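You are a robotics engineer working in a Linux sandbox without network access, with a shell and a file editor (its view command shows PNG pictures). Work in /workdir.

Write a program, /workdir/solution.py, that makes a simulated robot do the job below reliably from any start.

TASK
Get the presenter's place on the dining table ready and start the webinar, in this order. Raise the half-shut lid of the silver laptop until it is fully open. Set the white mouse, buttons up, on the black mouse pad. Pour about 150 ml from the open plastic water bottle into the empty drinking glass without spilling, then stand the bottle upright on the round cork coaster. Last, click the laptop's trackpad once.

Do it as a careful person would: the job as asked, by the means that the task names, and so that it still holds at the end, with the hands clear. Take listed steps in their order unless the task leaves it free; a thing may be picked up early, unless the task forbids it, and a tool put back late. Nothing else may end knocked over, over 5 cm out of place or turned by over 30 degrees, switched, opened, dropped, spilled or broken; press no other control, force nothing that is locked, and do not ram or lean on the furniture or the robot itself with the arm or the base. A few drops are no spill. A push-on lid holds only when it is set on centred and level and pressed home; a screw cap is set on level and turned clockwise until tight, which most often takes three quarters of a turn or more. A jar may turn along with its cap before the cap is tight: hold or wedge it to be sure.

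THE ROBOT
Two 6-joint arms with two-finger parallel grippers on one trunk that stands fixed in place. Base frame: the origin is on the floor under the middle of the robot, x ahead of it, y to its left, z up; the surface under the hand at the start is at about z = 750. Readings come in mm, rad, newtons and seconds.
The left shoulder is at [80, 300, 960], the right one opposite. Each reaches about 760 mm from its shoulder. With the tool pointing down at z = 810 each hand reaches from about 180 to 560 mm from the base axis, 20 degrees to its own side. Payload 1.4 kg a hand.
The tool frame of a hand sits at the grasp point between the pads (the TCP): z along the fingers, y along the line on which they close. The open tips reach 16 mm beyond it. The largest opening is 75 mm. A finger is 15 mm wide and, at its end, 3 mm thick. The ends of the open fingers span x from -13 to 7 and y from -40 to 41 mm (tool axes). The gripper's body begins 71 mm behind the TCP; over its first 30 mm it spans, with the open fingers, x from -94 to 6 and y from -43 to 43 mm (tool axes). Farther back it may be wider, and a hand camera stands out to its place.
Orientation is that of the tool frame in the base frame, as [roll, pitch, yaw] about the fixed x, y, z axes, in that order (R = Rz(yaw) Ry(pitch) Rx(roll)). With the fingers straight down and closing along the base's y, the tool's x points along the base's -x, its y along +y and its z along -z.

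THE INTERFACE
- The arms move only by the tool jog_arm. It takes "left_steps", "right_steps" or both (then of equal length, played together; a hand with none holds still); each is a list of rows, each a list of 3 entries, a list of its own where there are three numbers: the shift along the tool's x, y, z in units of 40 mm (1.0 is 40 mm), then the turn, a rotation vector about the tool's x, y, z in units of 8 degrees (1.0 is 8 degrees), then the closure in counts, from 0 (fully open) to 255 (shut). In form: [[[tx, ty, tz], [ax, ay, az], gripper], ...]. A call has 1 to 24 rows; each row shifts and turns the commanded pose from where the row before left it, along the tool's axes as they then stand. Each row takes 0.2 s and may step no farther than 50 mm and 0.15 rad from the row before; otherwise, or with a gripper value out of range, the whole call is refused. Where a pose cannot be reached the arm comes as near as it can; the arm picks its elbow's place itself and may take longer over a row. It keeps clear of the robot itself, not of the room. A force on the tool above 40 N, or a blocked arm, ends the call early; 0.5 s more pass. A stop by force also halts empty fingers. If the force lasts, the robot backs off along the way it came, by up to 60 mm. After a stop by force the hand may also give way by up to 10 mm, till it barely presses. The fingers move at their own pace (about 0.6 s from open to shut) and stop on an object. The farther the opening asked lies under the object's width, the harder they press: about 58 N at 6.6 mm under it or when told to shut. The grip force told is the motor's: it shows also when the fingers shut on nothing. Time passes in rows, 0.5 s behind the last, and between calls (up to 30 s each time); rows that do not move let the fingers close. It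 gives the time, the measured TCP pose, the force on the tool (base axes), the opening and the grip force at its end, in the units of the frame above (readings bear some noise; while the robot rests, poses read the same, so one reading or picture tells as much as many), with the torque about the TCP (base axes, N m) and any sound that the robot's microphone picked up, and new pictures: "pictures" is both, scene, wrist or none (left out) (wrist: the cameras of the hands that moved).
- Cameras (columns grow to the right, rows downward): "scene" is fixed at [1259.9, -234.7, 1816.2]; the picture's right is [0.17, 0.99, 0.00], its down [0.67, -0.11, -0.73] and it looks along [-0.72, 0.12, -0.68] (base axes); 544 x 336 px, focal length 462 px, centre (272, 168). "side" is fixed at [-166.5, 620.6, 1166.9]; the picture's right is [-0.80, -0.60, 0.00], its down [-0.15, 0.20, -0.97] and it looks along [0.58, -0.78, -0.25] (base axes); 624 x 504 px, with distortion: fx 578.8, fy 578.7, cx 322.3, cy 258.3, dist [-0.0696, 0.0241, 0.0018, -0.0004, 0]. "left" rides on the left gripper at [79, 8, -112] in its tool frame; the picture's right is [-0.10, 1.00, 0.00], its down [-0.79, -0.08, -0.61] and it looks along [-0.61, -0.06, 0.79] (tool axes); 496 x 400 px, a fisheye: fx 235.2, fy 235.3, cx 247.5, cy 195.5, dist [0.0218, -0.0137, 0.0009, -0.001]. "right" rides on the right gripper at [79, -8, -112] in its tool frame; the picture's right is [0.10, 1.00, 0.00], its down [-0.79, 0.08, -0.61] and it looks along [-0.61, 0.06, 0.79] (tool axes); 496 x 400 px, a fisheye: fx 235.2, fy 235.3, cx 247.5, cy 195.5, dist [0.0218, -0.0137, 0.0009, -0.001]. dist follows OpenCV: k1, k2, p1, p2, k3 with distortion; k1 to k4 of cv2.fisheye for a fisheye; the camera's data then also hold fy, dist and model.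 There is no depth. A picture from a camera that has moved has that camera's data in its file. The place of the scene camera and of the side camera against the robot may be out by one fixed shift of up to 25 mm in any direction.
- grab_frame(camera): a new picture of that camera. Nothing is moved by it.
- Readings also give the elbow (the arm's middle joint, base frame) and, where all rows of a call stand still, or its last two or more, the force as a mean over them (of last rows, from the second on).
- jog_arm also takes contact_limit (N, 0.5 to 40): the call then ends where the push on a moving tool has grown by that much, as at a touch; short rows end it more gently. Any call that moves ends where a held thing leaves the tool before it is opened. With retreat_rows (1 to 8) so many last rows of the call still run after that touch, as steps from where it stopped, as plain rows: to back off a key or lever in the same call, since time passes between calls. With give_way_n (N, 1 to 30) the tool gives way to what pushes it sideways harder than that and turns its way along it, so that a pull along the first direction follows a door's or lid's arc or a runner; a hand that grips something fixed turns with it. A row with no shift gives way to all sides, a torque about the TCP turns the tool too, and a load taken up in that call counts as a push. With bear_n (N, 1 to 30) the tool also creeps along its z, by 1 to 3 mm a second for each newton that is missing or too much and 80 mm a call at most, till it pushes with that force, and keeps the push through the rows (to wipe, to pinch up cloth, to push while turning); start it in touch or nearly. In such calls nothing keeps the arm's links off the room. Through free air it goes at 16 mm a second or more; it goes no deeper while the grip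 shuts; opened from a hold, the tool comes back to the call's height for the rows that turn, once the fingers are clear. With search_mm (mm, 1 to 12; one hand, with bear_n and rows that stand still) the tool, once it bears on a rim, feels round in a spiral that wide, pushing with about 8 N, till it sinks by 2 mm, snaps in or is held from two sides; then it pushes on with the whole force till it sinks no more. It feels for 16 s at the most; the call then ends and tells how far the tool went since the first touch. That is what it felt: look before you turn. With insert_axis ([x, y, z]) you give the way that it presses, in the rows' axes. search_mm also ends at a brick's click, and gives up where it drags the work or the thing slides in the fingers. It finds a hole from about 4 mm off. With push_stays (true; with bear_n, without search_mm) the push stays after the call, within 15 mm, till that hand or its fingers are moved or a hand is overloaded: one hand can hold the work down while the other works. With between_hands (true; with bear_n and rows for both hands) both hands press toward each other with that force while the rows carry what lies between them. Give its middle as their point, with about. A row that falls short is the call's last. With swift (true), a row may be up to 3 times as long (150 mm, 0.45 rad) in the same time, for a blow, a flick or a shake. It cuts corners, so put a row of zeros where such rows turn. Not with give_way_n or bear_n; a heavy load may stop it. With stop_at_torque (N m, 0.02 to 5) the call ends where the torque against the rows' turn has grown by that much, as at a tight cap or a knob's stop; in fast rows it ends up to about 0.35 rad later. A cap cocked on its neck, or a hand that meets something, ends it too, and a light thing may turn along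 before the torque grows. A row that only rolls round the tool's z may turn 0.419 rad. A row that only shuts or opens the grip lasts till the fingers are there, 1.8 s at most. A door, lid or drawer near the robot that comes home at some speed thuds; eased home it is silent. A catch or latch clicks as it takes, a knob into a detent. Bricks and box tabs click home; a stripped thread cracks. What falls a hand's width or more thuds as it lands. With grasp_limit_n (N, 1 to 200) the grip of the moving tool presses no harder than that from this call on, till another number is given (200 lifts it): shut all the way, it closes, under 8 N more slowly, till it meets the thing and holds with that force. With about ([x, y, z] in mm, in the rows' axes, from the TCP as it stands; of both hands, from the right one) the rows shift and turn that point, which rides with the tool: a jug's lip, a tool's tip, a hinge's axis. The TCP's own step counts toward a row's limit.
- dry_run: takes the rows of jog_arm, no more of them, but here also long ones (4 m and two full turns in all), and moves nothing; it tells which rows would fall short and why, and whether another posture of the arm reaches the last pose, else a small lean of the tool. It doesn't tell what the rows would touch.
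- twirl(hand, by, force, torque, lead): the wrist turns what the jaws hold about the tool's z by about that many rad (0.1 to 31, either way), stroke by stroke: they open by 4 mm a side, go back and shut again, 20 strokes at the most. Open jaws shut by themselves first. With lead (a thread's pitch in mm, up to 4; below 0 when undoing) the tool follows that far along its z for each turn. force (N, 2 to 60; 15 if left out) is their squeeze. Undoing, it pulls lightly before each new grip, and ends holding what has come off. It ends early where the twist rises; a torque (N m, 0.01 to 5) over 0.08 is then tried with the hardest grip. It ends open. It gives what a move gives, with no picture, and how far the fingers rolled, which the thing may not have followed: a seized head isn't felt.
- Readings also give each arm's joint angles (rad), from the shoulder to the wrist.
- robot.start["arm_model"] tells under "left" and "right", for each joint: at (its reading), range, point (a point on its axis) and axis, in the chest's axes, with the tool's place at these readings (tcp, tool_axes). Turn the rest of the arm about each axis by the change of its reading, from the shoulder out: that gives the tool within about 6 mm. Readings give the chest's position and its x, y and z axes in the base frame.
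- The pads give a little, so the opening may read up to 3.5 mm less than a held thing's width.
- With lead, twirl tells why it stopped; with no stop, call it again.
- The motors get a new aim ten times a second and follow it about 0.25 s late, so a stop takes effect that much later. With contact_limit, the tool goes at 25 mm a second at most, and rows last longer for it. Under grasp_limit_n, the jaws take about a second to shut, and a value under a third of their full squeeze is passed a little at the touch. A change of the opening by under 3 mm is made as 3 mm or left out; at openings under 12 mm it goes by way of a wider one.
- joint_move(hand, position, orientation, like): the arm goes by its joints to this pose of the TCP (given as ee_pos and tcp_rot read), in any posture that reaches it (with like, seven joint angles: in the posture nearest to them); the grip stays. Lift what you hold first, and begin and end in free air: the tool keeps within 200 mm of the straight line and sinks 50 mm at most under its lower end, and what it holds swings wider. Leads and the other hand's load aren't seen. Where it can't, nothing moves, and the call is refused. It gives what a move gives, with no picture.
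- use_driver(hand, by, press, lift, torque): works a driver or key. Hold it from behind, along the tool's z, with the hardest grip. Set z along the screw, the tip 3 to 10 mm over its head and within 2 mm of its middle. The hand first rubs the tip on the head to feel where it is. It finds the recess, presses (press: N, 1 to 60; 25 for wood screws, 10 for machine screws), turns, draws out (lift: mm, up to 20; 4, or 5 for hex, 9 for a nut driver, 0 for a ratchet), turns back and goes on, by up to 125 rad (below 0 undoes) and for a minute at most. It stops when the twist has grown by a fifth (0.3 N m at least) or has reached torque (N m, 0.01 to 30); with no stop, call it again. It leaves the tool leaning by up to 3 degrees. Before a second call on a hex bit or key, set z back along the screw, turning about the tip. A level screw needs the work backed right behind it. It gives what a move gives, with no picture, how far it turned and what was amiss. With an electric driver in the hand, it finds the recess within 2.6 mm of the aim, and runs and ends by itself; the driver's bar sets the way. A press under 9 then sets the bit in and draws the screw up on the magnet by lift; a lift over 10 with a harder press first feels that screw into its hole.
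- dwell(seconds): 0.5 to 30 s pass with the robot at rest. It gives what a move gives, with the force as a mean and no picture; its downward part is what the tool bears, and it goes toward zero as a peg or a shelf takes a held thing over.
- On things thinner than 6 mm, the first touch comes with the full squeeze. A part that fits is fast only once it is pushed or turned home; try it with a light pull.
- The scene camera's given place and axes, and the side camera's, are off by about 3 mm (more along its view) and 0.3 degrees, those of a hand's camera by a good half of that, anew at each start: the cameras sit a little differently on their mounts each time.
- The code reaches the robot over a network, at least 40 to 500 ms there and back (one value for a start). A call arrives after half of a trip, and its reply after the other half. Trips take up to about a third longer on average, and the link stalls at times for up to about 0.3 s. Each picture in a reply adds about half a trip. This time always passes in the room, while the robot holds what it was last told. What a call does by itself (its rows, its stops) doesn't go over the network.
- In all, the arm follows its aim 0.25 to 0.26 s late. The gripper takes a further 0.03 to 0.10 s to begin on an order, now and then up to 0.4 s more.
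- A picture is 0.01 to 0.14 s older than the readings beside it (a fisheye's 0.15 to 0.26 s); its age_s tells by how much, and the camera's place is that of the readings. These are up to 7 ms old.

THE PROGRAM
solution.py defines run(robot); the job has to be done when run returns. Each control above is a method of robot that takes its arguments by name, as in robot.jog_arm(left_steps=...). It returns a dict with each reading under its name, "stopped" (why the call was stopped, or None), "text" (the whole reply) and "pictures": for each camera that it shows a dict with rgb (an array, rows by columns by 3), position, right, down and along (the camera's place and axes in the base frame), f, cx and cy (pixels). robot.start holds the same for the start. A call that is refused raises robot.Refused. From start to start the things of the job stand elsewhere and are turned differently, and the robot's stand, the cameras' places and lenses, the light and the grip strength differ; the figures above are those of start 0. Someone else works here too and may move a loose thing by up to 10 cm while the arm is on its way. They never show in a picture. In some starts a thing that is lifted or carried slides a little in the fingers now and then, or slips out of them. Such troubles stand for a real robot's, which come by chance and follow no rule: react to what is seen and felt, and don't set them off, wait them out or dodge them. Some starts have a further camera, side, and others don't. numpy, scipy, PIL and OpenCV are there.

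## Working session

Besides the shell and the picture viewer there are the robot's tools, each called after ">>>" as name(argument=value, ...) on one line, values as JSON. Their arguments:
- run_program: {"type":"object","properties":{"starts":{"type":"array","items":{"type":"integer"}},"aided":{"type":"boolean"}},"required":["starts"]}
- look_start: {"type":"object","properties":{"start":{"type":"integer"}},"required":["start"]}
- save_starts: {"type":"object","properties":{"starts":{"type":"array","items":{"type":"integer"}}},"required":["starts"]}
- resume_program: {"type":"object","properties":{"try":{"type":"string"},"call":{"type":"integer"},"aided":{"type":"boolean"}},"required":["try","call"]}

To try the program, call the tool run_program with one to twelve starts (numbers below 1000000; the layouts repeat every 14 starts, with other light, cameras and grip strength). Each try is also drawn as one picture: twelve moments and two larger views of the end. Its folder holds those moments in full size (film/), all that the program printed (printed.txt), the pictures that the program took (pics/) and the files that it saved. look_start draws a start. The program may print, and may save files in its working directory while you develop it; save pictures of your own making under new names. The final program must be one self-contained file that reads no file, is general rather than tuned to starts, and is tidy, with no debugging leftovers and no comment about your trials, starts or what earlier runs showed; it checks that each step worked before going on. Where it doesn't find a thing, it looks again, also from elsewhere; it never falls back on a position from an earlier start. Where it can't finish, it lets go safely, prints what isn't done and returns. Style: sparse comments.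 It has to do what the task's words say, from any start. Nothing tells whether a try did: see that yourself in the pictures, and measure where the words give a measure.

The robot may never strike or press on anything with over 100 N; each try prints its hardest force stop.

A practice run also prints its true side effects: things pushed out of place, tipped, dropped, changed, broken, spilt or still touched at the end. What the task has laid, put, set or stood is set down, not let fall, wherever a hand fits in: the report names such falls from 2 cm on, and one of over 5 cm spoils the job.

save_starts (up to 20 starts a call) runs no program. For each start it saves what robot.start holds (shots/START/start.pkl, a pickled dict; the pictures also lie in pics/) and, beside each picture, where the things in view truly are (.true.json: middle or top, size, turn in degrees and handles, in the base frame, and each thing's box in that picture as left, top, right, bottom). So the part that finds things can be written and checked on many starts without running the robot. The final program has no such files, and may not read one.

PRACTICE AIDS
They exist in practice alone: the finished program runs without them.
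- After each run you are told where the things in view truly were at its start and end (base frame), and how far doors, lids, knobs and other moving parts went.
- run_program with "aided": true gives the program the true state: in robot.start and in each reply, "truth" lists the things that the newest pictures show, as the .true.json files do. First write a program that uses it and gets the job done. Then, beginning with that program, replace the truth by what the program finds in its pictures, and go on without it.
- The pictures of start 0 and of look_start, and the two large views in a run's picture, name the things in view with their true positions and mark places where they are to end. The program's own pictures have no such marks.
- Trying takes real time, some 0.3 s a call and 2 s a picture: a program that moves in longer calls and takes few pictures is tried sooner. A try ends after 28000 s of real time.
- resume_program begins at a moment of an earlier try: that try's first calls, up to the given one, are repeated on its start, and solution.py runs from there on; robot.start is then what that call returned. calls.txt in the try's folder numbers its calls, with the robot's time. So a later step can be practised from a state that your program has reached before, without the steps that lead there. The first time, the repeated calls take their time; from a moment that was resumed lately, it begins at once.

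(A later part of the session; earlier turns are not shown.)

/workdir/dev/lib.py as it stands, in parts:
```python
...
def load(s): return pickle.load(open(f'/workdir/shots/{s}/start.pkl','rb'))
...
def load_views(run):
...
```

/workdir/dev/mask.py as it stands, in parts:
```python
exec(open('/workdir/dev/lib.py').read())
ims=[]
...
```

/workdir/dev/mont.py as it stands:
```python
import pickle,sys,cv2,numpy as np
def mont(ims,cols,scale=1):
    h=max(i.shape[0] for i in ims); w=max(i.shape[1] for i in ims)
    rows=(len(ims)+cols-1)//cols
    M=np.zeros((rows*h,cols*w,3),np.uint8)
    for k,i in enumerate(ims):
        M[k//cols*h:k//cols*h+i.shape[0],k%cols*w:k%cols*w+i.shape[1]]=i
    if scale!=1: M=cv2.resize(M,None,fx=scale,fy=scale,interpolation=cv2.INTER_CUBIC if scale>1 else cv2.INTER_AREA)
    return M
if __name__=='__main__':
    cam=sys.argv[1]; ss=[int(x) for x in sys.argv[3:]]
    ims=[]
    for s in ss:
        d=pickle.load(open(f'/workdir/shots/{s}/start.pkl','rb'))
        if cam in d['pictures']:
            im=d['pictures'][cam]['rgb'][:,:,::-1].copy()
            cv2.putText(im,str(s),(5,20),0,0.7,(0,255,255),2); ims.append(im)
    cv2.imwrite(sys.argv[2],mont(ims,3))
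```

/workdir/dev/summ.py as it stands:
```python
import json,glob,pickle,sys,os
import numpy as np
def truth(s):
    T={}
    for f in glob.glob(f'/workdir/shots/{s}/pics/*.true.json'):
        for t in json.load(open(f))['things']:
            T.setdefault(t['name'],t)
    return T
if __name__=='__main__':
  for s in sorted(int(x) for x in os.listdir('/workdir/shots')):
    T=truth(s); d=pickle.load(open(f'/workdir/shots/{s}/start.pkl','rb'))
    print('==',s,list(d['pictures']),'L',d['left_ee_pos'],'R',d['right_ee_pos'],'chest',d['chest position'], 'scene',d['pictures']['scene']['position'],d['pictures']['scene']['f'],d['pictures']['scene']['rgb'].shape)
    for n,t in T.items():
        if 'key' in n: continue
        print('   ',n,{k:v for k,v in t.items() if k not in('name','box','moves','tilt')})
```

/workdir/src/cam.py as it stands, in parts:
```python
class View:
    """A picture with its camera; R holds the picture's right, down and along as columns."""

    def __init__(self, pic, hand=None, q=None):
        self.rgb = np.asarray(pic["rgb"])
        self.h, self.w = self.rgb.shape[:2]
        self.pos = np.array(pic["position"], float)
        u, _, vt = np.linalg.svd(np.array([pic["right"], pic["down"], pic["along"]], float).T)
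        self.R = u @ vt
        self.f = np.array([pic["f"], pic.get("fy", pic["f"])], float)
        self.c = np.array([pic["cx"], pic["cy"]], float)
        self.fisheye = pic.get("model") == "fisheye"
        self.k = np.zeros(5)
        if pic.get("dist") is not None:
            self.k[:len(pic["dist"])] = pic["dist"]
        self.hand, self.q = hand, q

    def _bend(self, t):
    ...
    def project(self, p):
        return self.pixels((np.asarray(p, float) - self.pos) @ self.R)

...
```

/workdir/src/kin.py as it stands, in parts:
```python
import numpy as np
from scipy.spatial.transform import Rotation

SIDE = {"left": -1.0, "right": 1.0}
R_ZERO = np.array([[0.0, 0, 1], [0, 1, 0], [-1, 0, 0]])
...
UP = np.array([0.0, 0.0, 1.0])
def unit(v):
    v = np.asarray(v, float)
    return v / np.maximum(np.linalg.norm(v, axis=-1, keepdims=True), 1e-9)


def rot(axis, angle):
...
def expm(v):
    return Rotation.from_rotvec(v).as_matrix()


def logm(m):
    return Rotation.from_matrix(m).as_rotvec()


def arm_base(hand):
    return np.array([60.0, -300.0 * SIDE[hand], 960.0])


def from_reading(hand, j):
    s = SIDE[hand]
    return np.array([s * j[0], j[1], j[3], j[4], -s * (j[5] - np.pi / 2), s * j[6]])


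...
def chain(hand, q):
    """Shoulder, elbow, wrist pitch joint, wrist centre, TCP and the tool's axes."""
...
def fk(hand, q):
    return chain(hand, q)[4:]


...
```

View /workdir/view/a.png

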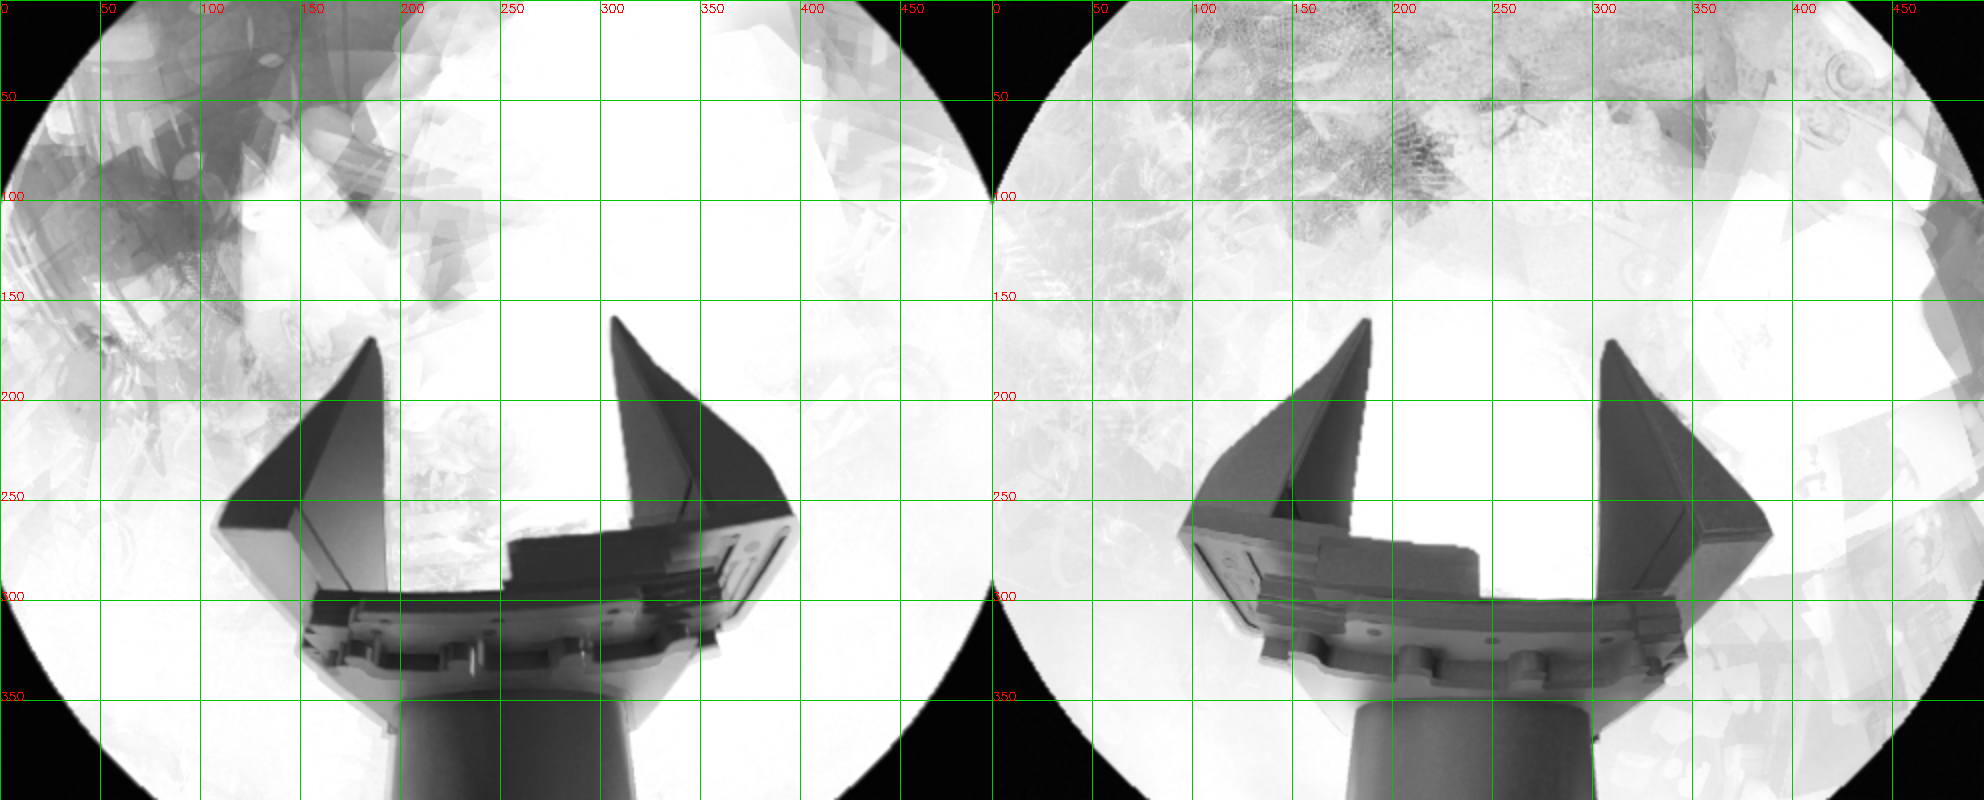

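View /workdir/view/b.png

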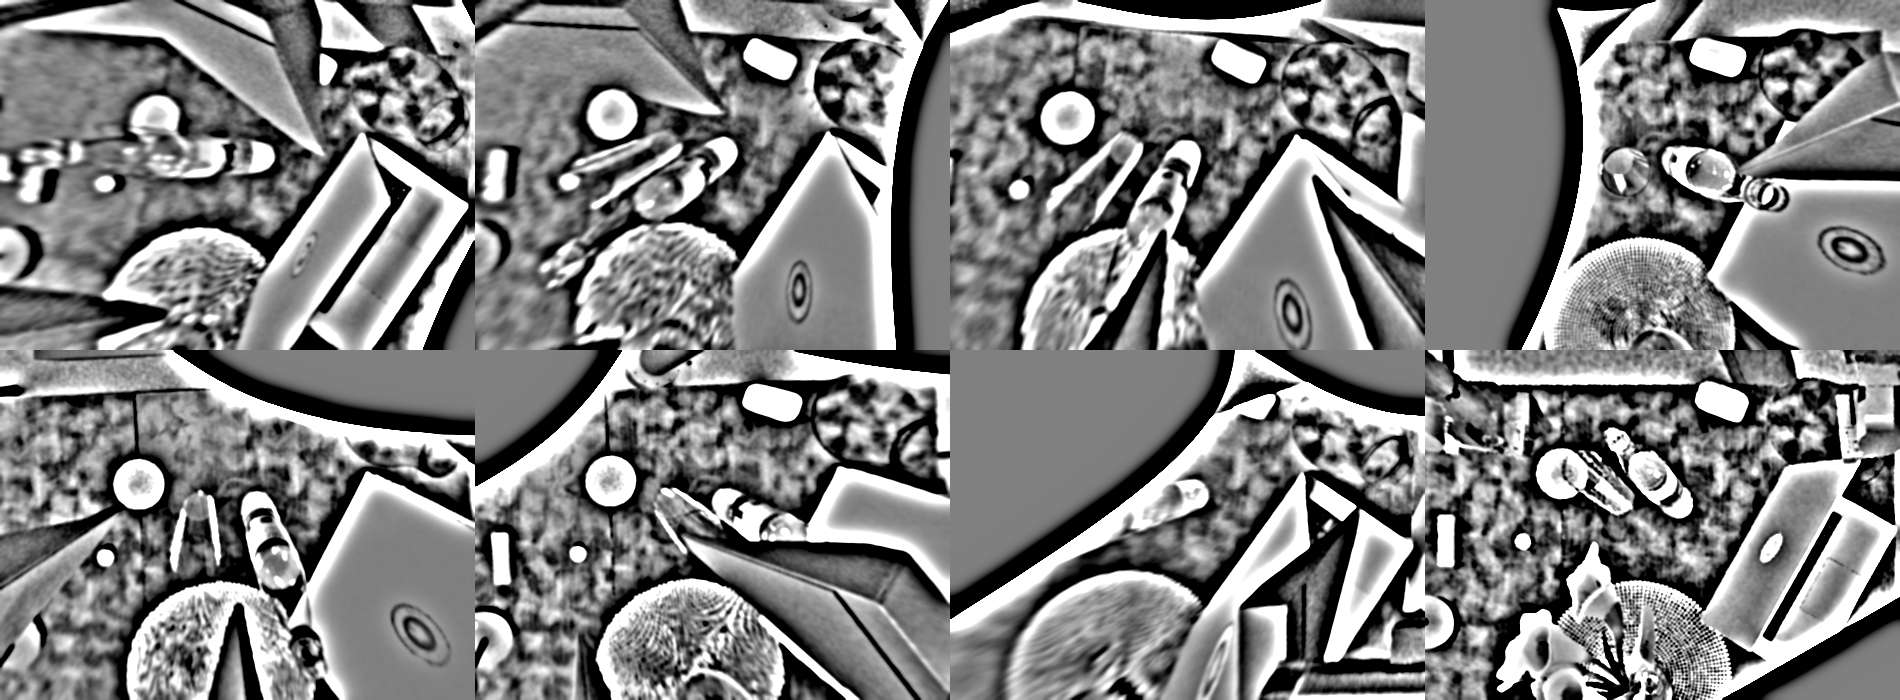

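```bash
cd /workdir; cat > dev/ba0.py <<'E'
exec(open('/workdir/dev/lib.py').read())
import time
TZ=750.
GRIP={'left':[(184,160),(198,180),(198,288),(247,288),(247,264),(309,258),(299,150),(313,148),(388,220),(406,258),(366,332),(325,372),(325,400),(188,400),(188,370),(140,325),(98,264)],
'right':[(180,150),(196,150),(186,260),(248,266),(248,292),(293,292),(295,180),(306,162),(318,166),(398,267),(352,335),(308,372),(308,400),(173,400),(173,372),(125,332),(86,266),(104,222)]}
def free_mask(v):
    m=np.ones((v.h,v.w),np.uint8)
    if v.hand:
        m[:]=0;cv2.circle(m,(247,195),258,1,-1);cv2.fillPoly(m,[np.array(GRIP[v.hand])],0)
    return m
S=2.0
xs=np.arange(130,900,S);ys=np.arange(-620,420,S)
G=np.stack(list(np.meshgrid(xs,ys,indexing='ij'))+[np.full((len(xs),len(ys)),TZ)],-1)
def rectify(v):
    uv=v.project(G).astype(np.float32)
    g=v.rgb.astype(np.float32).mean(-1);fm=free_mask(v)
    rm=lambda a,i=cv2.INTER_LINEAR:cv2.remap(a,uv[...,0],uv[...,1],i)
    ok=rm(fm,cv2.INTER_NEAREST)>0;r=rm(g)
    lvl=np.percentile(r[ok],35) if ok.any() else 40
    dark=(g<1.9*lvl+5).astype(np.uint8)&fm
    dark=cv2.erode(dark,np.ones((5,5),np.uint8))
    ok=(rm(dark,cv2.INTER_NEAREST)>0).astype(np.float32)
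    d=G-v.pos;dist=np.linalg.norm(d,axis=-1);res=dist**2/np.abs(d[...,2])/v.f[0]
    ok*=res<5
    L=np.log(r+8)
    nb=lambda s:cv2.GaussianBlur(L*ok,(0,0),s)/(cv2.GaussianBlur(ok,(0,0),s)+1e-3)
    b=(nb(1.0)-nb(7))*ok
    sd=1.5*np.median(np.abs(b[ok>0]))+1e-4 if ok.any() else 1
    return np.clip(b/sd,-2,2).astype(np.float32),ok,res
def tracks(V,rad,H=18,step=22,thr=0.55):
    Rr=[rectify(v) for v in V];obs=[];tid=0
    cov=np.array([cv2.blur(r[1],(2*H+1,2*H+1)) for r in Rr])
    for i in range(H,len(xs)-H,step):
        for j in range(H,len(ys)-H,step):
            c=cov[:,i,j];cand=np.nonzero(c>0.7)[0]
            if len(cand)<2: continue
            a=min(cand,key=lambda k:max(Rr[k][2][i,j],1.5)/c[k]**3)
            t=Rr[a][0][i-H:i+H+1,j-H:j+H+1];o=[(a,G[i,j],Rr[a][2][i,j])]
            for k in cand:
                if k==a: continue
                i0,j0=max(i-H-rad,0),max(j-H-rad,0)
                m=cv2.matchTemplate(Rr[k][0][i0:i+H+rad+1,j0:j+H+rad+1],t,cv2.TM_CCOEFF_NORMED)
                _,mx,_,(b,aa)=cv2.minMaxLoc(m)
                if mx<thr or aa in(0,m.shape[0]-1) or b in (0,m.shape[1]-1): continue
                sub=lambda l,c,r:0.5*(l-r)/min(l-2*c+r,-1e-6)
                di=i0+aa+H+sub(*m[aa-1:aa+2,b])-i;dj=j0+b+H+sub(*m[aa,b-1:b+2])-j
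                o.append((k,G[i,j]+[di*S,dj*S,0],Rr[k][2][i,j]))
            if len(o)>1:
                for k,p,res in o: obs.append((tid,k,unit((p-V[k].pos)@V[k].R),res))
                tid+=1
    return obs
def skew(v):
    m=np.zeros(v.shape[:-1]+(3,3));m[...,0,1]=-v[...,2];m[...,0,2]=v[...,1];m[...,1,2]=-v[...,0];return m-np.swapaxes(m,-1,-2)
def solve(V,obs,scales):
    import scipy.sparse as sp, scipy.sparse.linalg as sl
    t=np.array([o[0] for o in obs]);k=np.array([o[1] for o in obs]);b=np.array([o[2] for o in obs]);sg=0.3+0.25*np.array([o[3] for o in obs]);nt=t.max()+1;n=len(V);w=1/sg**2
    for sc in scales:
        C=np.array([v.pos for v in V])[k];d=np.einsum('nij,nj->ni',np.array([v.R for v in V])[k],b)
        X=C+d*((TZ-C[:,2])/d[:,2])[:,None]
        for _ in range(3):
            M=np.stack([np.bincount(t,w*X[:,a])/np.bincount(t,w) for a in(0,1)],-1);r=X[:,:2]-M[t];e=np.linalg.norm(r,axis=1)/sg
            w=1/sg**2/(1+(e/sc)**2)**2
        Pj=np.eye(3)[None,:2]-d[:,:2,None]*UP[None,None,:]/d[:,2,None,None]
        J=np.concatenate([Pj,-Pj@skew(X-C)],-1)*np.sqrt(w)[:,None,None]
        rows=np.repeat(np.arange(2*len(t)),6);cols=(6*k[:,None,None]+np.arange(6)+np.zeros((1,2,1),int)).ravel()
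        A=sp.csr_matrix((J.ravel(),(rows,cols)),shape=(2*len(t),6*n));B=sp.csr_matrix((-np.repeat(np.sqrt(w),2),(np.arange(2*len(t)),(2*t[:,None]+[0,1]).ravel())),shape=(2*len(t),2*nt))
        rr=(r*np.sqrt(w)[:,None]).ravel();Dinv=sp.diags(1/(np.repeat(np.bincount(t,w),2)+1e-9));AB=A.T@B
        Hh=(A.T@A-AB@Dinv@AB.T).toarray();g=A.T@rr-AB@(Dinv@(B.T@rr))
        for i,v in enumerate(V):
            s=np.array([15,15,15,.07,.07,.07]) if v.hand else np.array([15,15,15,.004,.004,.004])
            e0=np.r_[v.pos-v.pos0,logm(v.R@v.R0.T)];Hh[6*i:6*i+6,6*i:6*i+6]+=np.diag(1/s**2);g[6*i:6*i+6]+=e0/s**2
        dx=-np.linalg.solve(Hh,g).reshape(n,6)
        for v,x in zip(V,dx): v.pos=v.pos+x[:3];v.R=expm(x[3:])@v.R
    for i,v in enumerate(V): v.n=int(((k==i)&(e<2)).sum());v.cov=np.linalg.inv(Hh)[6*i:6*i+6,6*i:6*i+6]
    print(len(obs),'obs; inl',(e<2).mean().round(2),'med',np.median(e).round(2))
if __name__=='__main__':
    run=sys.argv[1]
    V=load_views(run)
    for v in V: v.pos0,v.R0=v.pos.copy(),v.R.copy()
    for rad,scs in((28,[30,20,10,6,4,3]),(16,[10,5,3,2]),(8,[4,2,2]),(4,[2,2,2]),(3,[2,2,2])):
        t0=time.time();solve(V,tracks(V,rad),scs)
    pickle.dump([(v.pos,v.R,v.n,v.cov) for v in V],open(f'/workdir/runs/{run}/ba.pkl','wb'))
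    for v in V[:16]+V[32:44]:
        if v.hand:
            dR=v.R@v.R0.T;tcp=v.pos+dR@(v.tcp-v.pos0)
            print(v.hand[0],v.q.round(2),v.n,'dtcp',(tcp-v.tcp).round(1),'rot(tool)',np.degrees(v.Rt.T@logm(dR)).round(1))
        else: print(v.name,v.n,(v.pos-v.pos0).round(1),np.degrees(logm(v.R@v.R0.T)).round(2))
E
time python3 dev/ba0.py 003_start3
```

```text
3934 obs; inl 0.75 med 0.96
3598 obs; inl 0.83 med 0.63
3663 obs; inl 0.85 med 0.61
3492 obs; inl 0.88 med 0.57
3390 obs; inl 0.9 med 0.55
scene 54 [  9.  -11.8 -12.8] [-0.08 -0.12  0.02]
r [-0.    0.47  1.63  1.04  0.01 -0.  ] 46 dtcp [ 4.7  0.9 -3.9] rot(tool) [ 0.8 -0.9  2.8]
l [ 0.    0.46  1.63  1.04 -0.01  0.  ] 37 dtcp [ 8.3 -6.5 -4.2] rot(tool) [-0.4  1.4 -4.9]
side 85 [  2.1   0.9 -19.8] [ 0.06 -0.27 -0.12]
l [-0.   -0.23  1.73  1.16  0.   -0.  ] 38 dtcp [ 1.4 -6.8 -6.2] rot(tool) [-1.   1.  -5.4]
r [ 0.   -0.22  1.73  1.16 -0.    0.  ] 67 dtcp [ 2.5  1.6 -6. ] rot(tool) [ 0.7 -1.   2.8]
l [-0.05 -0.02  1.61  0.95 -0.32  1.83] 30 dtcp [  1.3   1.  -12.6] rot(tool) [ 1.4 -0.2 -6.1]
l [-0.22 -0.06  1.54  1.3  -0.11  1.59] 45 dtcp [ 0.5  1.  -8.7] rot(tool) [ 1.1  0.2 -5.4]
l [-0.49 -0.35  1.66  1.3  -0.06  1.08] 40 dtcp [ 2.1  3.1 -8. ] rot(tool) [ 0.5  1.1 -5.4]
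l [-1.08 -0.25  1.81  1.08  0.54  0.64] 32 dtcp [ 3.7  3.  -7.9] rot(tool) [-0.7  1.2 -4.4]
l [-0.32  0.27  1.25  1.27 -0.4   1.7 ] 42 dtcp [ 2.8  0.8 -7.2] rot(tool) [ 1.8  0.3 -5.5]
l [-0.96  0.05  1.46  1.33  0.17 -1.12] 47 dtcp [10.2  3.  -7. ] rot(tool) [-2.  -0.8 -4.9]
l [-0.52 -0.    1.5   1.39 -0.08  0.81] 42 dtcp [ 2.1  0.  -4.7] rot(tool) [ 0.1  1.3 -5. ]
l [-0.21 -0.28  1.84  1.15 -0.4  -0.62] 46 dtcp [ 7.2 -2.5 -6.8] rot(tool) [-1.9  0.4 -5.5]
l [-0.95 -0.08  1.56  1.4   0.36 -0.24] 48 dtcp [ 5.3 -0.4 -5.1] rot(tool) [-1.9  0.5 -4.8]
l [-0.8   0.13  1.23  1.37  0.11  0.42] 32 dtcp [ 0.7  0.7 -7.1] rot(tool) [-0.9  1.3 -4.8]
l [-0.   -0.23  1.73  1.18  0.    0.  ] 38 dtcp [ 2.  -7.6 -6. ] rot(tool) [-0.9  1.  -5.2]
r [ 0.4  -0.28  1.85  1.32 -0.02 -1.26] 54 dtcp [ 0.9  1.4 -4.9] rot(tool) [0.8 1.  2.9]
r [ 0.44  0.36  1.22  1.16 -0.13 -0.89] 43 dtcp [ 0.2  1.7 -5. ] rot(tool) [0.8 0.9 2.7]
r [ 0.22 -0.23  1.76  1.32  0.05  0.76] 57 dtcp [ 5.3 -0.5 -7. ] rot(tool) [ 0.2 -1.6  2.4]
r [ 0.5   0.08  1.5   1.21 -0.3  -0.6 ] 67 dtcp [ 0.4  1.5 -7. ] rot(tool) [1.3 0.1 3. ]
r [ 0.01  0.14  1.41  1.34 -0.15 -0.59] 76 dtcp [ 1.6  4.5 -5.6] rot(tool) [ 1.  -0.3  2.8]
r [ 0.52  0.22  1.32  1.35  0.09 -0.33] 53 dtcp [ 2.   0.1 -6.2] rot(tool) [ 1.5 -0.   2.8]
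r [-0.18 -0.14  1.7   1.3   0.21  0.75] 58 dtcp [ 4.4 -0.4 -6.7] rot(tool) [ 0.1 -1.3  2.4]
r [0.26 0.15 1.38 1.32 0.28 0.43] 67 dtcp [ 3.3 -1.3 -7.4] rot(tool) [ 0.9 -1.3  2.6]
r [ 0.77  0.25  1.15  1.39 -0.34 -0.46] 44 dtcp [ 2.6  1.5 -6.3] rot(tool) [1.  0.5 2.7]
r [ 0.35  0.05  1.52  1.3   0.18 -0.87] 45 dtcp [ 0.   0.8 -4.8] rot(tool) [1.1 0.6 2.6]
r [ 0.73 -0.34  2.01  1.13 -0.61 -0.4 ] 57 dtcp [ 3.6  1.9 -6.7] rot(tool) [ 1.3 -0.1  3. ]
real	0m14.383s
user	0m14.413s
sys	0m1.664s
```

```bash
cd /workdir; python3 dev/ba0.py 003_start6 | head -9; cat > dev/fit0.py <<'E'
exec(open('/workdir/dev/lib.py').read())
def axes(hand,q):
    sh,el,pi,wr,tcp,R=chain(hand,q);yaw=rot(2,q[0]);r4=yaw@rot(1,q[1]+q[2]+q[3]-np.pi/2)
    return np.array([UP,yaw[:,1],yaw[:,1],yaw[:,1],r4[:,2],R[:,2]]),np.array([arm_base(hand),sh,el,pi,wr,wr])
def grav(hand,q):
    sh,el,pi,wr,tcp,R=chain(hand,q);A,P=axes(hand,q)
    M=[((sh+el)/2,1.47,1),((el+pi)/2,0.98,2),((pi+wr)/2,0.46,3),(wr+R[:,2]*10,0.35,4),(wr+R@[8,0,70],0.6,5)]
    return np.array([sum(A[j]@np.cross(c-P[j],[0,0,-9.81*m])/1000 for c,m,l in M if l>=j) for j in range(6)])
for run in sys.argv[1:]:
  V=load_views(run);B=pickle.load(open(f'runs/{run}/ba.pkl','rb'))
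  for mode in ['off','off+sag','off+sag+mount','off+sag+mount+dir']:
    rows=[];ys=[];Ws=[]
    for v,(pos,R,n,cov) in zip(V,B):
        if not v.hand or n<25: continue
        A,P=axes(v.hand,v.q);J=np.vstack([np.cross(A,v.pos-P).T,A.T]);hi=int(v.hand=='right')
        X=np.zeros((6,3+12+6+12+6));X[0,0]=X[1,1]=1;X[:3,2]=np.cross(UP,v.pos);X[5,2]=1
        X[:,3+6*hi:9+6*hi]=J
        if 'sag' in mode: X[:,15:21]=J*grav(v.hand,v.q)
        if 'mount' in mode: X[:3,21+6*hi:24+6*hi]=v.Rt;X[3:,24+6*hi:27+6*hi]=v.Rt
        if 'dir' in mode and v.qcmd is not None: X[:,33:39]=J*(v.qcmd-v.q)
        rows.append(X);ys.append(np.r_[pos-v.pos,logm(R@v.R.T)]);Ws.append(1/np.array([1,1,1,.003,.003,.003]))
    X=np.concatenate(rows);y=np.concatenate(ys);W=np.concatenate(Ws)
    pr=1/np.r_[50,50,.1,[.1]*12,[.02]*6,[1.5]*3,[.003]*3,[1.5]*3,[.003]*3,[1]*6]
    th=np.linalg.solve((X*W[:,None]**2).T@X+np.diag(pr**2),X.T@(y*W**2));r=(y-X@th).reshape(-1,6)
    print(run,mode,'rms mm',r[:,:3].std(0).round(2),'deg',np.degrees(r[:,3:].std(0)).round(2))
    if mode=='off+sag+mount' or 'dir' in mode: print('   gauge',th[:2],np.degrees(th[2]),'\n   offL',np.degrees(th[3:9]),'offR',np.degrees(th[9:15]),'\n   sag deg/Nm',np.degrees(th[15:21]),'mount',th[21:24],np.degrees(th[24:27]),th[27:30],np.degrees(th[30:33]),'dir',th[33:])
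print(grav('left',V[2].q),grav('left',V[10].q),grav('left',V[14].q))
E
python3 dev/fit0.py 003_start3 003_start6
```

```text
3922 obs; inl 0.81 med 0.79
3683 obs; inl 0.82 med 0.73
3705 obs; inl 0.84 med 0.68
3515 obs; inl 0.87 med 0.64
3470 obs; inl 0.88 med 0.63
scene 48 [-21.7 -17.3 -14. ] [-0.01 -0.02 -0.08]
r [-0.    0.47  1.63  1.05 -0.01 -0.  ] 45 dtcp [ 4.8  0.3 -3. ] rot(tool) [ 0.6 -1.6 -1.6]
l [-0.    0.47  1.63  1.04 -0.    0.  ] 34 dtcp [ 2.8 -5.7 -8.8] rot(tool) [ 2.1  0.7 -0.8]
side 79 [-29.7  -7.8 -18.1] [-0.01 -0.04  0.  ]
003_start3 off rms mm [2.09 1.99 1.39] deg [0.46 0.3  0.21]
003_start3 off+sag rms mm [1.71 2.06 1.33] deg [0.43 0.27 0.21]
003_start3 off+sag+mount rms mm [1.74 1.52 1.31] deg [0.3  0.15 0.17]
   gauge [7.354 1.469] -0.7764715878823063 
   offL [ 0.061 -0.769  2.079 -0.07   1.169 -5.809] offR [ 1.282 -1.769  3.206 -2.193 -1.447  3.127] 
   sag deg/Nm [ 0.     0.084 -0.084  0.726 -0.232  0.537] mount [-0.964 -0.506  0.151] [-0.339 -0.518  0.005] [-2.454 -0.946  1.225] [-0.247 -0.291  0.037] dir [0. 0. 0. 0. 0. 0.]
003_start3 off+sag+mount+dir rms mm [1.72 1.39 1.29] deg [0.3  0.16 0.13]
   gauge [7.238 1.439] -0.7775509968245539 
   offL [ 0.048 -0.735  1.938 -0.034  1.161 -5.819] offR [ 1.287 -1.685  3.099 -2.27  -1.435  3.143] 
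   sag deg/Nm [ 0.     0.081 -0.07   0.736 -0.438  0.687] mount [-0.731 -0.51   0.293] [-0.35  -0.512  0.006] [-2.158 -0.872  0.933] [-0.25  -0.277  0.034] dir [-0.602 -0.072 -0.083  0.029 -0.131 -0.156]
003_start6 off rms mm [2.22 2.83 1.55] deg [0.52 0.38 0.23]
003_start6 off+sag rms mm [1.82 2.92 1.56] deg [0.5  0.33 0.23]
003_start6 off+sag+mount rms mm [1.84 1.83 1.49] deg [0.4  0.19 0.19]
   gauge [0.312 1.593] -0.24070210701393824 
   offL [ 0.047 -0.301  1.275 -0.674 -0.725 -1.116] offR [ 1.106 -1.746  2.286 -2.716 -1.462 -1.076] 
   sag deg/Nm [ 0.     0.094  0.018  0.729 -0.339 -0.345] mount [-0.611  0.417  2.4  ] [-0.235 -0.579 -0.024] [-4.522 -1.215  1.118] [-0.419 -0.118  0.031] dir [0. 0. 0. 0. 0. 0.]
003_start6 off+sag+mount+dir rms mm [1.81 1.72 1.5 ] deg [0.4  0.18 0.16]
   gauge [0.031 1.677] -0.2189827740959794 
   offL [ 0.013 -0.202  1.101 -0.675 -0.733 -1.108] offR [ 1.154 -1.68   2.132 -2.726 -1.45  -1.101] 
   sag deg/Nm [ 0.     0.088  0.04   0.698 -0.276  0.201] mount [-0.473  0.342  2.353] [-0.239 -0.576 -0.021] [-4.367 -1.236  1.034] [-0.414 -0.097  0.032] dir [-0.524 -0.098 -0.12  -0.053 -0.024  0.031]
[ 0.     8.12   4.469 -0.044  0.002  0.   ] [ 0.     7.174  4.945  0.438  0.127 -0.018] [ 0.     4.04   4.735  0.287 -0.143 -0.013]
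```

```bash
cd /workdir; cat > src/head.py <<'E'
"""Readies the presenter's place: opens the laptop, moves the mouse, pours water, clicks the trackpad."""
import itertools

import cv2
import numpy as np
from scipy import ndimage, optimize, sparse
from scipy.spatial.transform import Rotation
E
python3 - <<'E'
s=open('/workdir/src/kin.py').read()
s=s.replace("import numpy as np\nfrom scipy.spatial.transform import Rotation\n\n","TABLE = 750.0\n")
s+='''

def joint_axes(hand, q):
    shoulder, elbow, pitch, wrist, _, R = chain(hand, q)
    level = rot(2, q[0])[:, 1]
    return (np.array([UP, level, level, level, np.cross(unit(wrist - pitch), level), R[:, 2]]),
            np.array([arm_base(hand), shoulder, elbow, pitch, wrist, wrist]))


def gravity_torque(hand, q, load):
    shoulder, elbow, pitch, wrist, tcp, R = chain(hand, q)
    axes, points = joint_axes(hand, q)
    masses = [((shoulder + elbow) / 2, 1.47, 1), ((elbow + pitch) / 2, 0.98, 2), ((pitch + wrist) / 2, 0.46, 3),
              (wrist + 10 * R[:, 2], 0.35, 4), (wrist + R @ [8, 0, 70], 0.6, 5), (tcp, load, 5)]
    torque = np.zeros(6)
    for place, kg, last in masses:
        arm = place - points[:last + 1]
        torque[:last + 1] += (axes[:last + 1, 1] * arm[:, 0] - axes[:last + 1, 0] * arm[:, 1]) * kg * 9.81e-3
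    return torque
'''
open('/workdir/src/kin.py','w').write(s)
s=open('/workdir/src/cam.py').read()
s=s.replace('''class View:''','''GRIPPER_OUTLINE = {
    "left": [(184, 160), (198, 180), (198, 288), (247, 288), (247, 264), (309, 258), (299, 150), (313, 148),
             (388, 220), (406, 258), (366, 332), (325, 372), (325, 400), (188, 400), (188, 370), (140, 325), (98, 264)],
    "right": [(180, 150), (196, 150), (186, 260), (248, 266), (248, 292), (293, 292), (295, 180), (306, 162), (318, 166),
              (398, 267), (352, 335), (308, 372), (308, 400), (173, 400), (173, 372), (125, 332), (86, 266), (104, 222)]}


class View:''')
s=s.replace("def __init__(self, pic, hand=None, q=None):","def __init__(self, pic, hand=None, q=None, load=0.0, gap=75.0):")
s=s.replace('''        self.hand, self.q = hand, q
''','''        if not self.k.any():
            self.c -= 0.5
        self.hand, self.q, self.load = hand, q, load
        self.told = self.pos, self.R
        self.slack = np.zeros(6)
        self.grey = self.rgb.astype(np.float32).mean(-1)
        self.free = np.ones((self.h, self.w), np.uint8)
        if hand:
            self.free[:] = 0
            cv2.circle(self.free, (int(self.c[0]), int(self.c[1])), int(1.095 * self.f[0]), 1, -1)
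            outline = np.array(GRIPPER_OUTLINE[hand])
            cv2.fillPoly(self.free, [cv2.convexHull(outline) if gap < 72 else outline], 0)
''')
s+='''
    def sample(self, image, p, nearest=False):
        """The image's values at the world points p; 0 outside of it."""
        uv = self.project(p).astype(np.float32)
        return lookup(image, uv, nearest)


def lookup(image, uv, nearest=False):
    flat = uv.reshape(-1, 2).astype(np.float32)
    grid = np.concatenate([flat, np.zeros((-len(flat) % 256, 2), np.float32)]).reshape(-1, 256, 2)
    out = cv2.remap(image, grid, None, cv2.INTER_NEAREST if nearest else cv2.INTER_LINEAR)
    return out.reshape((-1,) + image.shape[2:])[:len(flat)].reshape(uv.shape[:-1] + image.shape[2:])
'''
open('/workdir/src/cam.py','w').write(s)
E
cat > src/calib.py <<'E'
CELL, PATCH = 2.0, 18
GRID = np.stack(np.meshgrid(np.arange(100, 940, CELL), np.arange(-620, 520, CELL), TABLE, indexing="ij"), -1)[:, :, 0]
JOINT_SLACK = np.radians([0.15, 0.08, 0.1, 0.2, 0.25, 0.3])


class ArmError:
    """How far an arm lies from its readings: joint offsets, joint give, base shift, camera shift and turn."""

    def __init__(self, hand):
        self.hand = hand
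        self.x = np.r_[np.zeros(6), np.radians([0, 0.08, 0.1, 0.7, 0.5, 0.5]), np.zeros(9)]
        spread = np.r_[np.radians([1.2, 1.2, 1.8, 2, 2, 4]), np.radians([0.01, 0.05, 0.08, 0.4, 0.5, 0.5]),
                       1, 1, 2, 1.3, 1.3, 1.3, np.radians([0.25] * 3)]
        self.info = np.diag(spread ** -2.0)

    def bend(self, q, load):
        return self.x[:6] + self.x[6:12] * gravity_torque(self.hand, q, load)

    def pose(self, q, load, slack=0.0):
        p, R = fk(self.hand, q + self.bend(q, load) + slack)
        return p + self.x[12:15], R

    def place(self, view):
        """Puts a hand camera where the model has it; gives the change of its pose by the model and by its joints."""
        p0, R0 = fk(self.hand, view.q)
        p, R = view.tool = self.pose(view.q, view.load, view.slack)
        view.pos = p + R @ (R0.T @ (view.told[0] - p0) + self.x[15:18])
        view.R = R @ expm(self.x[18:]) @ R0.T @ view.told[1]
        axes, points = joint_axes(self.hand, view.q)
        by_joint = np.vstack([np.cross(axes, view.pos - points).T, axes.T])
        rest = np.zeros((6, 9))
        rest[:3, :3], rest[:3, 3:6], rest[3:, 6:] = np.eye(3), R, R
        return np.hstack([by_joint, by_joint * gravity_torque(self.hand, view.q, view.load), rest]), by_joint


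def table_texture(view):
    """The table's grain seen from above, where it shows, and how coarsely (mm a pixel)."""
    d = GRID - view.pos
    coarse = (d ** 2).sum(-1) / np.abs(d[..., 2]) / view.f[0]
    uv = view.project(GRID)
    grey = lookup(cv2.GaussianBlur(view.grey, (0, 0), 0.7), uv)
    seen = (lookup(view.free, uv, True) > 0) & (coarse < 5)
    if seen.sum() < 500:
        return grey * 0, grey * 0, coarse
    dark = (view.grey < 1.9 * np.percentile(grey[seen], 35) + 5) & (view.free > 0)
    ok = (seen & (lookup(cv2.erode(dark.astype(np.uint8), np.ones((5, 5), np.uint8)), uv, True) > 0)).astype(np.float32)
    log = np.log(grey + 8) * ok
    fine, broad = (cv2.GaussianBlur(log, (0, 0), s) / (cv2.GaussianBlur(ok, (0, 0), s) + 1e-3) for s in (1, 7))
    band = (fine - broad) * ok
    return np.clip(band / (1.5 * np.median(np.abs(band[seen])) + 1e-3), -2, 2).astype(np.float32), ok, coarse


def patch_shift(reference, image, i, j, reach):
    i0, j0 = max(i - PATCH - reach, 0), max(j - PATCH - reach, 0)
    score = cv2.matchTemplate(image[i0:i + PATCH + reach + 1, j0:j + PATCH + reach + 1],
                              reference[i - PATCH:i + PATCH + 1, j - PATCH:j + PATCH + 1], cv2.TM_CCOEFF_NORMED)
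    _, best, _, (b, a) = cv2.minMaxLoc(score)
    if best < 0.55 or a in (0, score.shape[0] - 1) or b in (0, score.shape[1] - 1):
        return None
    di, dj = (0.5 * (s[0] - s[2]) / min(s[0] - 2 * s[1] + s[2], -1e-6) for s in (score[a - 1:a + 2, b], score[a, b - 1:b + 2]))
    return CELL * np.array([i0 + a + PATCH + di - i, j0 + b + PATCH + dj - j, 0])


class Calibration:
    """Finds the cameras' true places, and so the arms' errors, from the grain of the table top."""

    def __init__(self):
        self.arm = {hand: ArmError(hand) for hand in SIDE}
        self.grain = self.known = None

    def place(self, view):
        if view.hand:
            return self.arm[view.hand].place(view)
        view.pos, view.R = view.told[0] + view.slack[:3], expm(view.slack[3:]) @ view.told[1]
        return None, np.eye(6)

    def survey(self, views):
        for view in views:
            self.place(view)
        prior = self._prior()
        for reach, scales in ((26, (30, 20, 10, 6, 4, 3)), (12, (8, 4, 2)), (5, (3, 2, 2)), (3, (2, 2))):
            textures = [table_texture(view) for view in views]
            fit = self._adjust(views, self._match(views, textures, reach, None), scales, prior, True)
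        good = [table_texture(view) for view in views if view.matched >= 8]
        if good:
            weight = np.array([ok / np.maximum(coarse, 1.5) for _, ok, coarse in good], np.float32)
            self.grain = (np.array([t[0] for t in good]) * weight).sum(0) / (weight.sum(0) + 0.1)
            self.known = (weight.sum(0) > 0.3).astype(np.float32)
        self._keep(fit)

    def register(self, view):
        self.place(view)
        prior = self._prior()
        for reach, scales in ((7, (8, 4, 2)), (3, (2, 2))):
            fit = self._adjust([view], self._match([view], [table_texture(view)], reach, self.grain), scales, prior, False)
        if view.matched >= 8:
            self._keep(fit)
        else:
            for arm, (x, _) in zip(self.arm.values(), prior):
                arm.x = x
            view.slack = np.zeros(6)
            self.place(view)

    def _prior(self):
        return [(arm.x.copy(), arm.info) for arm in self.arm.values()]

    def _keep(self, info):
        cov = np.linalg.inv(info)
        for k, arm in enumerate(self.arm.values()):
            arm.info = np.linalg.inv(cov[21 * k:21 * k + 21, 21 * k:21 * k + 21])

    def _match(self, views, textures, reach, grain):
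        box = (2 * PATCH + 1,) * 2
        cover = np.array([cv2.blur(ok if grain is None else ok * self.known, box) for _, ok, _ in textures])
        step = 22 if grain is None else 15
        found = []
        for n, (i, j) in enumerate(itertools.product(*(range(PATCH, size - PATCH, step) for size in GRID.shape[:2]))):
            seeing = np.nonzero(cover[:, i, j] > 0.7)[0]
            if len(seeing) < (2 if grain is None else 1):
                continue
            first = min(seeing, key=lambda k: max(textures[k][2][i, j], 1.5) / cover[k, i, j] ** 3)
            for k in seeing:
                shift = patch_shift(textures[first][0] if grain is None else grain, textures[k][0], i, j, reach)
                if shift is not None:
                    bearing = (GRID[i, j] + shift - views[k].pos) @ views[k].R
                    found.append(np.r_[n, k, 0.4 + 0.25 * textures[k][2][i, j], GRID[i, j, :2], bearing])
        return np.array(found).reshape(-1, 8)

    def _adjust(self, views, found, scales, prior, loose):
        """Robust least squares on where matched patches land; loose patches have no known place."""
        _, spot = np.unique(found[:, 0], return_inverse=True)
        k, noise, bearing = found[:, 1].astype(int), found[:, 2], found[:, 5:]
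        n, m = 42 + 6 * len(views), len(k)
        w = noise ** -2.0
        for scale in scales:
            chain_rule, info, pull = np.zeros((len(views), 6, n)), np.zeros((n, n)), np.zeros(n)
            for a, (arm, (x, arm_info)) in enumerate(zip(self.arm.values(), prior)):
                s = slice(21 * a, 21 * a + 21)
                info[s, s], pull[s] = arm_info, arm_info @ (arm.x - x)
            for a, view in enumerate(views):
                s = slice(42 + 6 * a, 48 + 6 * a)
                by_model, chain_rule[a, :, s] = self.place(view)
                if view.hand:
                    first = 21 * list(SIDE).index(view.hand)
                    chain_rule[a, :, first:first + 21] = by_model
                stiff = (JOINT_SLACK if view.hand else np.array([15, 15, 15, 0.004, 0.004, 0.004])) ** -2.0
                info[s, s], pull[s] = np.diag(stiff), stiff * view.slack
                view.matched = 0
            if not m:
                break
            origin = np.array([v.pos for v in views])[k]
            d = np.einsum("nij,nj->ni", np.array([v.R for v in views])[k], bearing)
            ray = d * ((TABLE - origin[:, 2]) / d[:, 2])[:, None]
            hit = (origin + ray)[:, :2]
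            for _ in range(3):
                middle = np.stack([np.bincount(spot, w * c) / np.bincount(spot, w) for c in hit.T], -1)
                miss = hit - (middle[spot] if loose else found[:, 3:5])
                size = np.linalg.norm(miss, axis=1) / noise
                w = noise ** -2.0 / (1 + (size / scale) ** 2) ** 2
            slide = np.eye(3)[:2] - d[:, :2, None] * UP / d[:, 2, None, None]
            J = (np.concatenate([slide, np.cross(ray[:, None], slide)], -1) @ chain_rule[k]).reshape(2 * m, n)
            weight = np.repeat(w, 2)
            if loose:
                group = sparse.csr_matrix((weight, ((2 * spot[:, None] + [0, 1]).ravel(), np.arange(2 * m))))
                J = J - (group @ J / np.repeat(np.bincount(spot, w), 2)[:, None])[(2 * spot[:, None] + [0, 1]).ravel()]
            info += 0.4 * (J.T * weight) @ J
            step = -np.linalg.solve(info, pull + 0.4 * J.T @ (weight * miss.ravel()))
            for a, arm in enumerate(self.arm.values()):
                arm.x = arm.x + step[21 * a:21 * a + 21]
            shared = np.bincount(spot, size < 2)[spot] > 1 if loose else True
            for a, view in enumerate(views):
                view.slack = view.slack + step[42 + 6 * a:48 + 6 * a]
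                view.matched = int(((k == a) & (size < 2) & shared).sum())
                self.place(view)
        return info
E
cat > dev/lib.py <<'E'
import sys,pickle,json,glob,os,time
for f in open('/workdir/src/ORDER').read().split():
    if os.path.exists(f'/workdir/src/{f}.py'): exec(compile(open(f'/workdir/src/{f}.py').read(),f'/workdir/src/{f}.py','exec'))
np.set_printoptions(precision=3,suppress=True,linewidth=200)
sys.path.insert(0,'/workdir/dev')
from summ import truth
from mont import mont
def load(s): return pickle.load(open(f'/workdir/shots/{s}/start.pkl','rb'))
def draw(im,v,P,col=(0,255,0),sc=1,closed=False,dots=False):
    uv=(v.project(P)+0.5)*sc-0.5
    if dots:
        for p in uv.reshape(-1,2): cv2.circle(im,tuple(int(x) for x in np.round(p)),1,col,-1)
    else: cv2.polylines(im,[np.round(uv*16).astype(np.int32)],closed,col,1,cv2.LINE_AA,4)
def circ(c,r,z,n=48):
    a=np.linspace(0,2*np.pi,n); return np.stack([c[0]+r*np.cos(a),c[1]+r*np.sin(a),np.full(n,z)],-1)
def draw_truth(im,v,T,sc=1):
    if 'cork coaster' in T: draw(im,v,circ(T['cork coaster']['centre'],50,756),sc=sc)
    if 'water bottle' in T:
        c=T['water bottle']['centre']
        for r,z in((32,755),(14,963)): draw(im,v,circ(c,r,z),sc=sc)
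    if 'drinking glass' in T:
        c=T['drinking glass']['centre']
        for r,z in((28,750),(35.5,860)): draw(im,v,circ(c,r,z),sc=sc)
    if 'computer mouse' in T:
        t=T['computer mouse'];R=rot(2,np.radians(t['yaw']));draw(im,v,np.array([[-29,-51,0],[29,-51,0],[29,51,0],[-29,51,0]])@R.T+t['centre'],sc=sc,closed=True)
    if 'laptop lid' in T:
        t=T['laptop lid'];a=unit(t['axis']);n=np.cross(UP,a);an=np.radians(t['now']);e=n*np.cos(an)+UP*np.sin(an);p=np.array(t['pivot'])
        def rect(e,p):
            c=[p-176*a,p+176*a,p+176*a+243*e,p-176*a+243*e,p-176*a]
            return np.concatenate([np.linspace(c[i],c[i+1],20) for i in range(4)])
        draw(im,v,rect(e,p),sc=sc);draw(im,v,rect(n,p+[0,0,3]),sc=sc)
def load_views(run):
    log=pickle.load(open(f'/workdir/runs/{run}/log.pkl','rb'));V=[];last=None
    for n,(name,k,r) in enumerate(log):
        if 'left_joint angles' in r: last=r
        for c,p in r.get('pictures',{}).items():
            if c in SIDE:
                v=View(p,c,from_reading(c,last[c+'_joint angles']),0.45 if last[c+'_grasp_force']>5 and c=='right' and last[c+'_finger_gap']>40 else 0.,last[c+'_finger_gap'])
            else: v=View(p)
            v.name=c;v.truth=r.get('truth');v.reading=last;v.call=n
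            V.append(v)
    return V
def bgr(v,sc=1,gamma=1):
    im=v.rgb[:,:,::-1].copy()
    if gamma!=1: im=(255*(im/255.)**gamma).astype(np.uint8)
    return cv2.resize(im,None,fx=sc,fy=sc,interpolation=cv2.INTER_CUBIC) if sc!=1 else im
E
echo "head kin cam calib shapes world rig see job" > src/ORDER
cat > dev/t_cal.py <<'E'
exec(open('/workdir/dev/lib.py').read())
for run,s in(('003_start3',3),('003_start6',6)):
  for sel in ([0,1,2,3,4,5,7,9,11,13,34,35,37,38],None):
    V=load_views(run);C=Calibration();t=time.time()
    S=[V[i] for i in sel] if sel else V
    C.survey(S);print(run,'t',time.time()-t,[v.matched for v in S][:16])
    for a in C.arm.values(): print('  ',np.degrees(a.x[:6]).round(2),np.degrees(a.x[6:12]).round(2),a.x[12:18].round(1),np.degrees(a.x[18:]).round(2))
    if sel:
        E=[];t=time.time()
        for v in V:
            if v in S or not v.hand: continue
            C.place(v);p0,R0=v.tool;C.register(v);E.append(np.r_[v.tool[0]-p0,np.degrees(logm(v.tool[1]@R0.T)),v.matched])
        E=np.array(E);print('  pred err rms',np.sqrt((E**2).mean(0)).round(2),'max',np.abs(E).max(0).round(1),(time.time()-t)/len(E))
    else: print('  slack rms deg',np.degrees(np.array([v.slack for v in V if v.hand]).std(0)))
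    c=np.array(truth(s)['cork coaster']['centre'])+[0,0,3];out=[]
    for v in V:
        g=np.stack(np.meshgrid(np.arange(-70,71.),np.arange(-70,71.),0,indexing='ij'),-1)[:,:,0]
        if not v.sample(v.free,g+c,True).all() or np.linalg.norm(v.pos-c)>450: continue
        im=v.sample(v.rgb,g+c).astype(float);m=(im[...,0]-im[...,2])>35
        if abs(m.sum()/7854-1)<.1: out.append(g[m].mean(0)[:2])
    print('  coaster err',np.mean(out,0),np.std(out,0),len(out))
cv2.imwrite('view/a.png',np.clip(128+C.grain*80,0,255).astype(np.uint8))
E
python3 dev/t_cal.py
```

```text
003_start3 t 3.1651225090026855 [61, 53, 39, 100, 39, 70, 53, 34, 57, 52, 43, 61, 82, 53]
   [ 0.25 -0.43 -0.65  1.33  0.83 -5.25] [0.   0.07 0.11 0.89 0.43 0.52] [ 0.6  0.2 -1.2  1.  -0.   0.1] [-0.19 -0.32 -0.02]
   [ 0.43 -1.44  0.5  -0.76 -1.07  2.87] [0.   0.09 0.11 0.7  0.6  0.51] [-0.6 -0.2 -1.3 -0.4  0.1  0. ] [-0.05 -0.11  0.  ]
  pred err rms [  0.57   0.86   0.56   0.2    0.11   0.17 126.36] max [  1.3   2.1   1.4   0.4   0.3   0.4 191. ] 0.15282680677331012
  coaster err [-0.289  0.672] [0.124 0.142] 9
003_start3 t 13.878251314163208 [60, 46, 33, 86, 37, 66, 31, 47, 46, 33, 43, 56, 41, 52, 51, 39]
   [ 0.27 -0.39 -0.75  1.55  0.76 -5.29] [0.   0.07 0.1  0.75 0.5  0.54] [ 1.1  0.7 -2.7  1.3 -0.9 -0.1] [-0.42 -0.48  0.04]
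   [ 0.7  -1.2   0.47 -0.6  -1.19  3.03] [0.   0.08 0.1  0.39 0.56 0.52] [-1.2 -0.7 -2.5 -0.7 -0.1 -0.4] [-0.09 -0.27  0.03]
  slack rms deg [0.058 0.023 0.03  0.067 0.17  0.088]
  coaster err [-0.563  1.588] [0.151 0.162] 9
003_start6 t 2.991884708404541 [51, 50, 32, 81, 36, 72, 51, 34, 55, 47, 44, 59, 77, 38]
   [ 1.   -0.11 -0.88  0.78 -1.3  -0.19] [0.   0.07 0.11 1.   0.31 0.5 ] [ 0.2  0.1 -1.1  1.4  0.5  0.1] [-0.18 -0.34 -0.04]
   [ 0.44 -1.02 -0.32 -1.22 -0.82 -1.56] [0.   0.09 0.1  0.56 0.58 0.51] [-0.1 -0.  -0.  -0.7 -0.5 -0.2] [-0.12 -0.03  0.03]
  pred err rms [  0.63   0.95   0.68   0.25   0.15   0.18 123.68] max [  1.4   2.2   1.7   0.5   0.4   0.4 209. ] 0.1490643542745839
  coaster err [ 2.717 -1.512] [0.284 0.224] 6
003_start6 t 13.53186559677124 [49, 47, 28, 84, 41, 76, 34, 44, 46, 41, 41, 55, 44, 47, 48, 36]
   [ 0.88 -0.05 -0.98  1.12 -1.24 -0.38] [0.   0.07 0.1  0.74 0.28 0.52] [ 0.6  0.1 -2.4  1.8 -0.2  0.6] [-0.39 -0.52  0.  ]
   [ 0.44 -1.03  0.06 -1.35 -0.86 -1.66] [0.   0.08 0.1  0.42 0.57 0.52] [-0.4  0.  -0.8 -1.8 -0.5 -0.9] [-0.16 -0.12  0.05]
  slack rms deg [0.054 0.026 0.035 0.085 0.204 0.099]
  coaster err [ 2.728 -1.781] [0.277 0.259] 6
```

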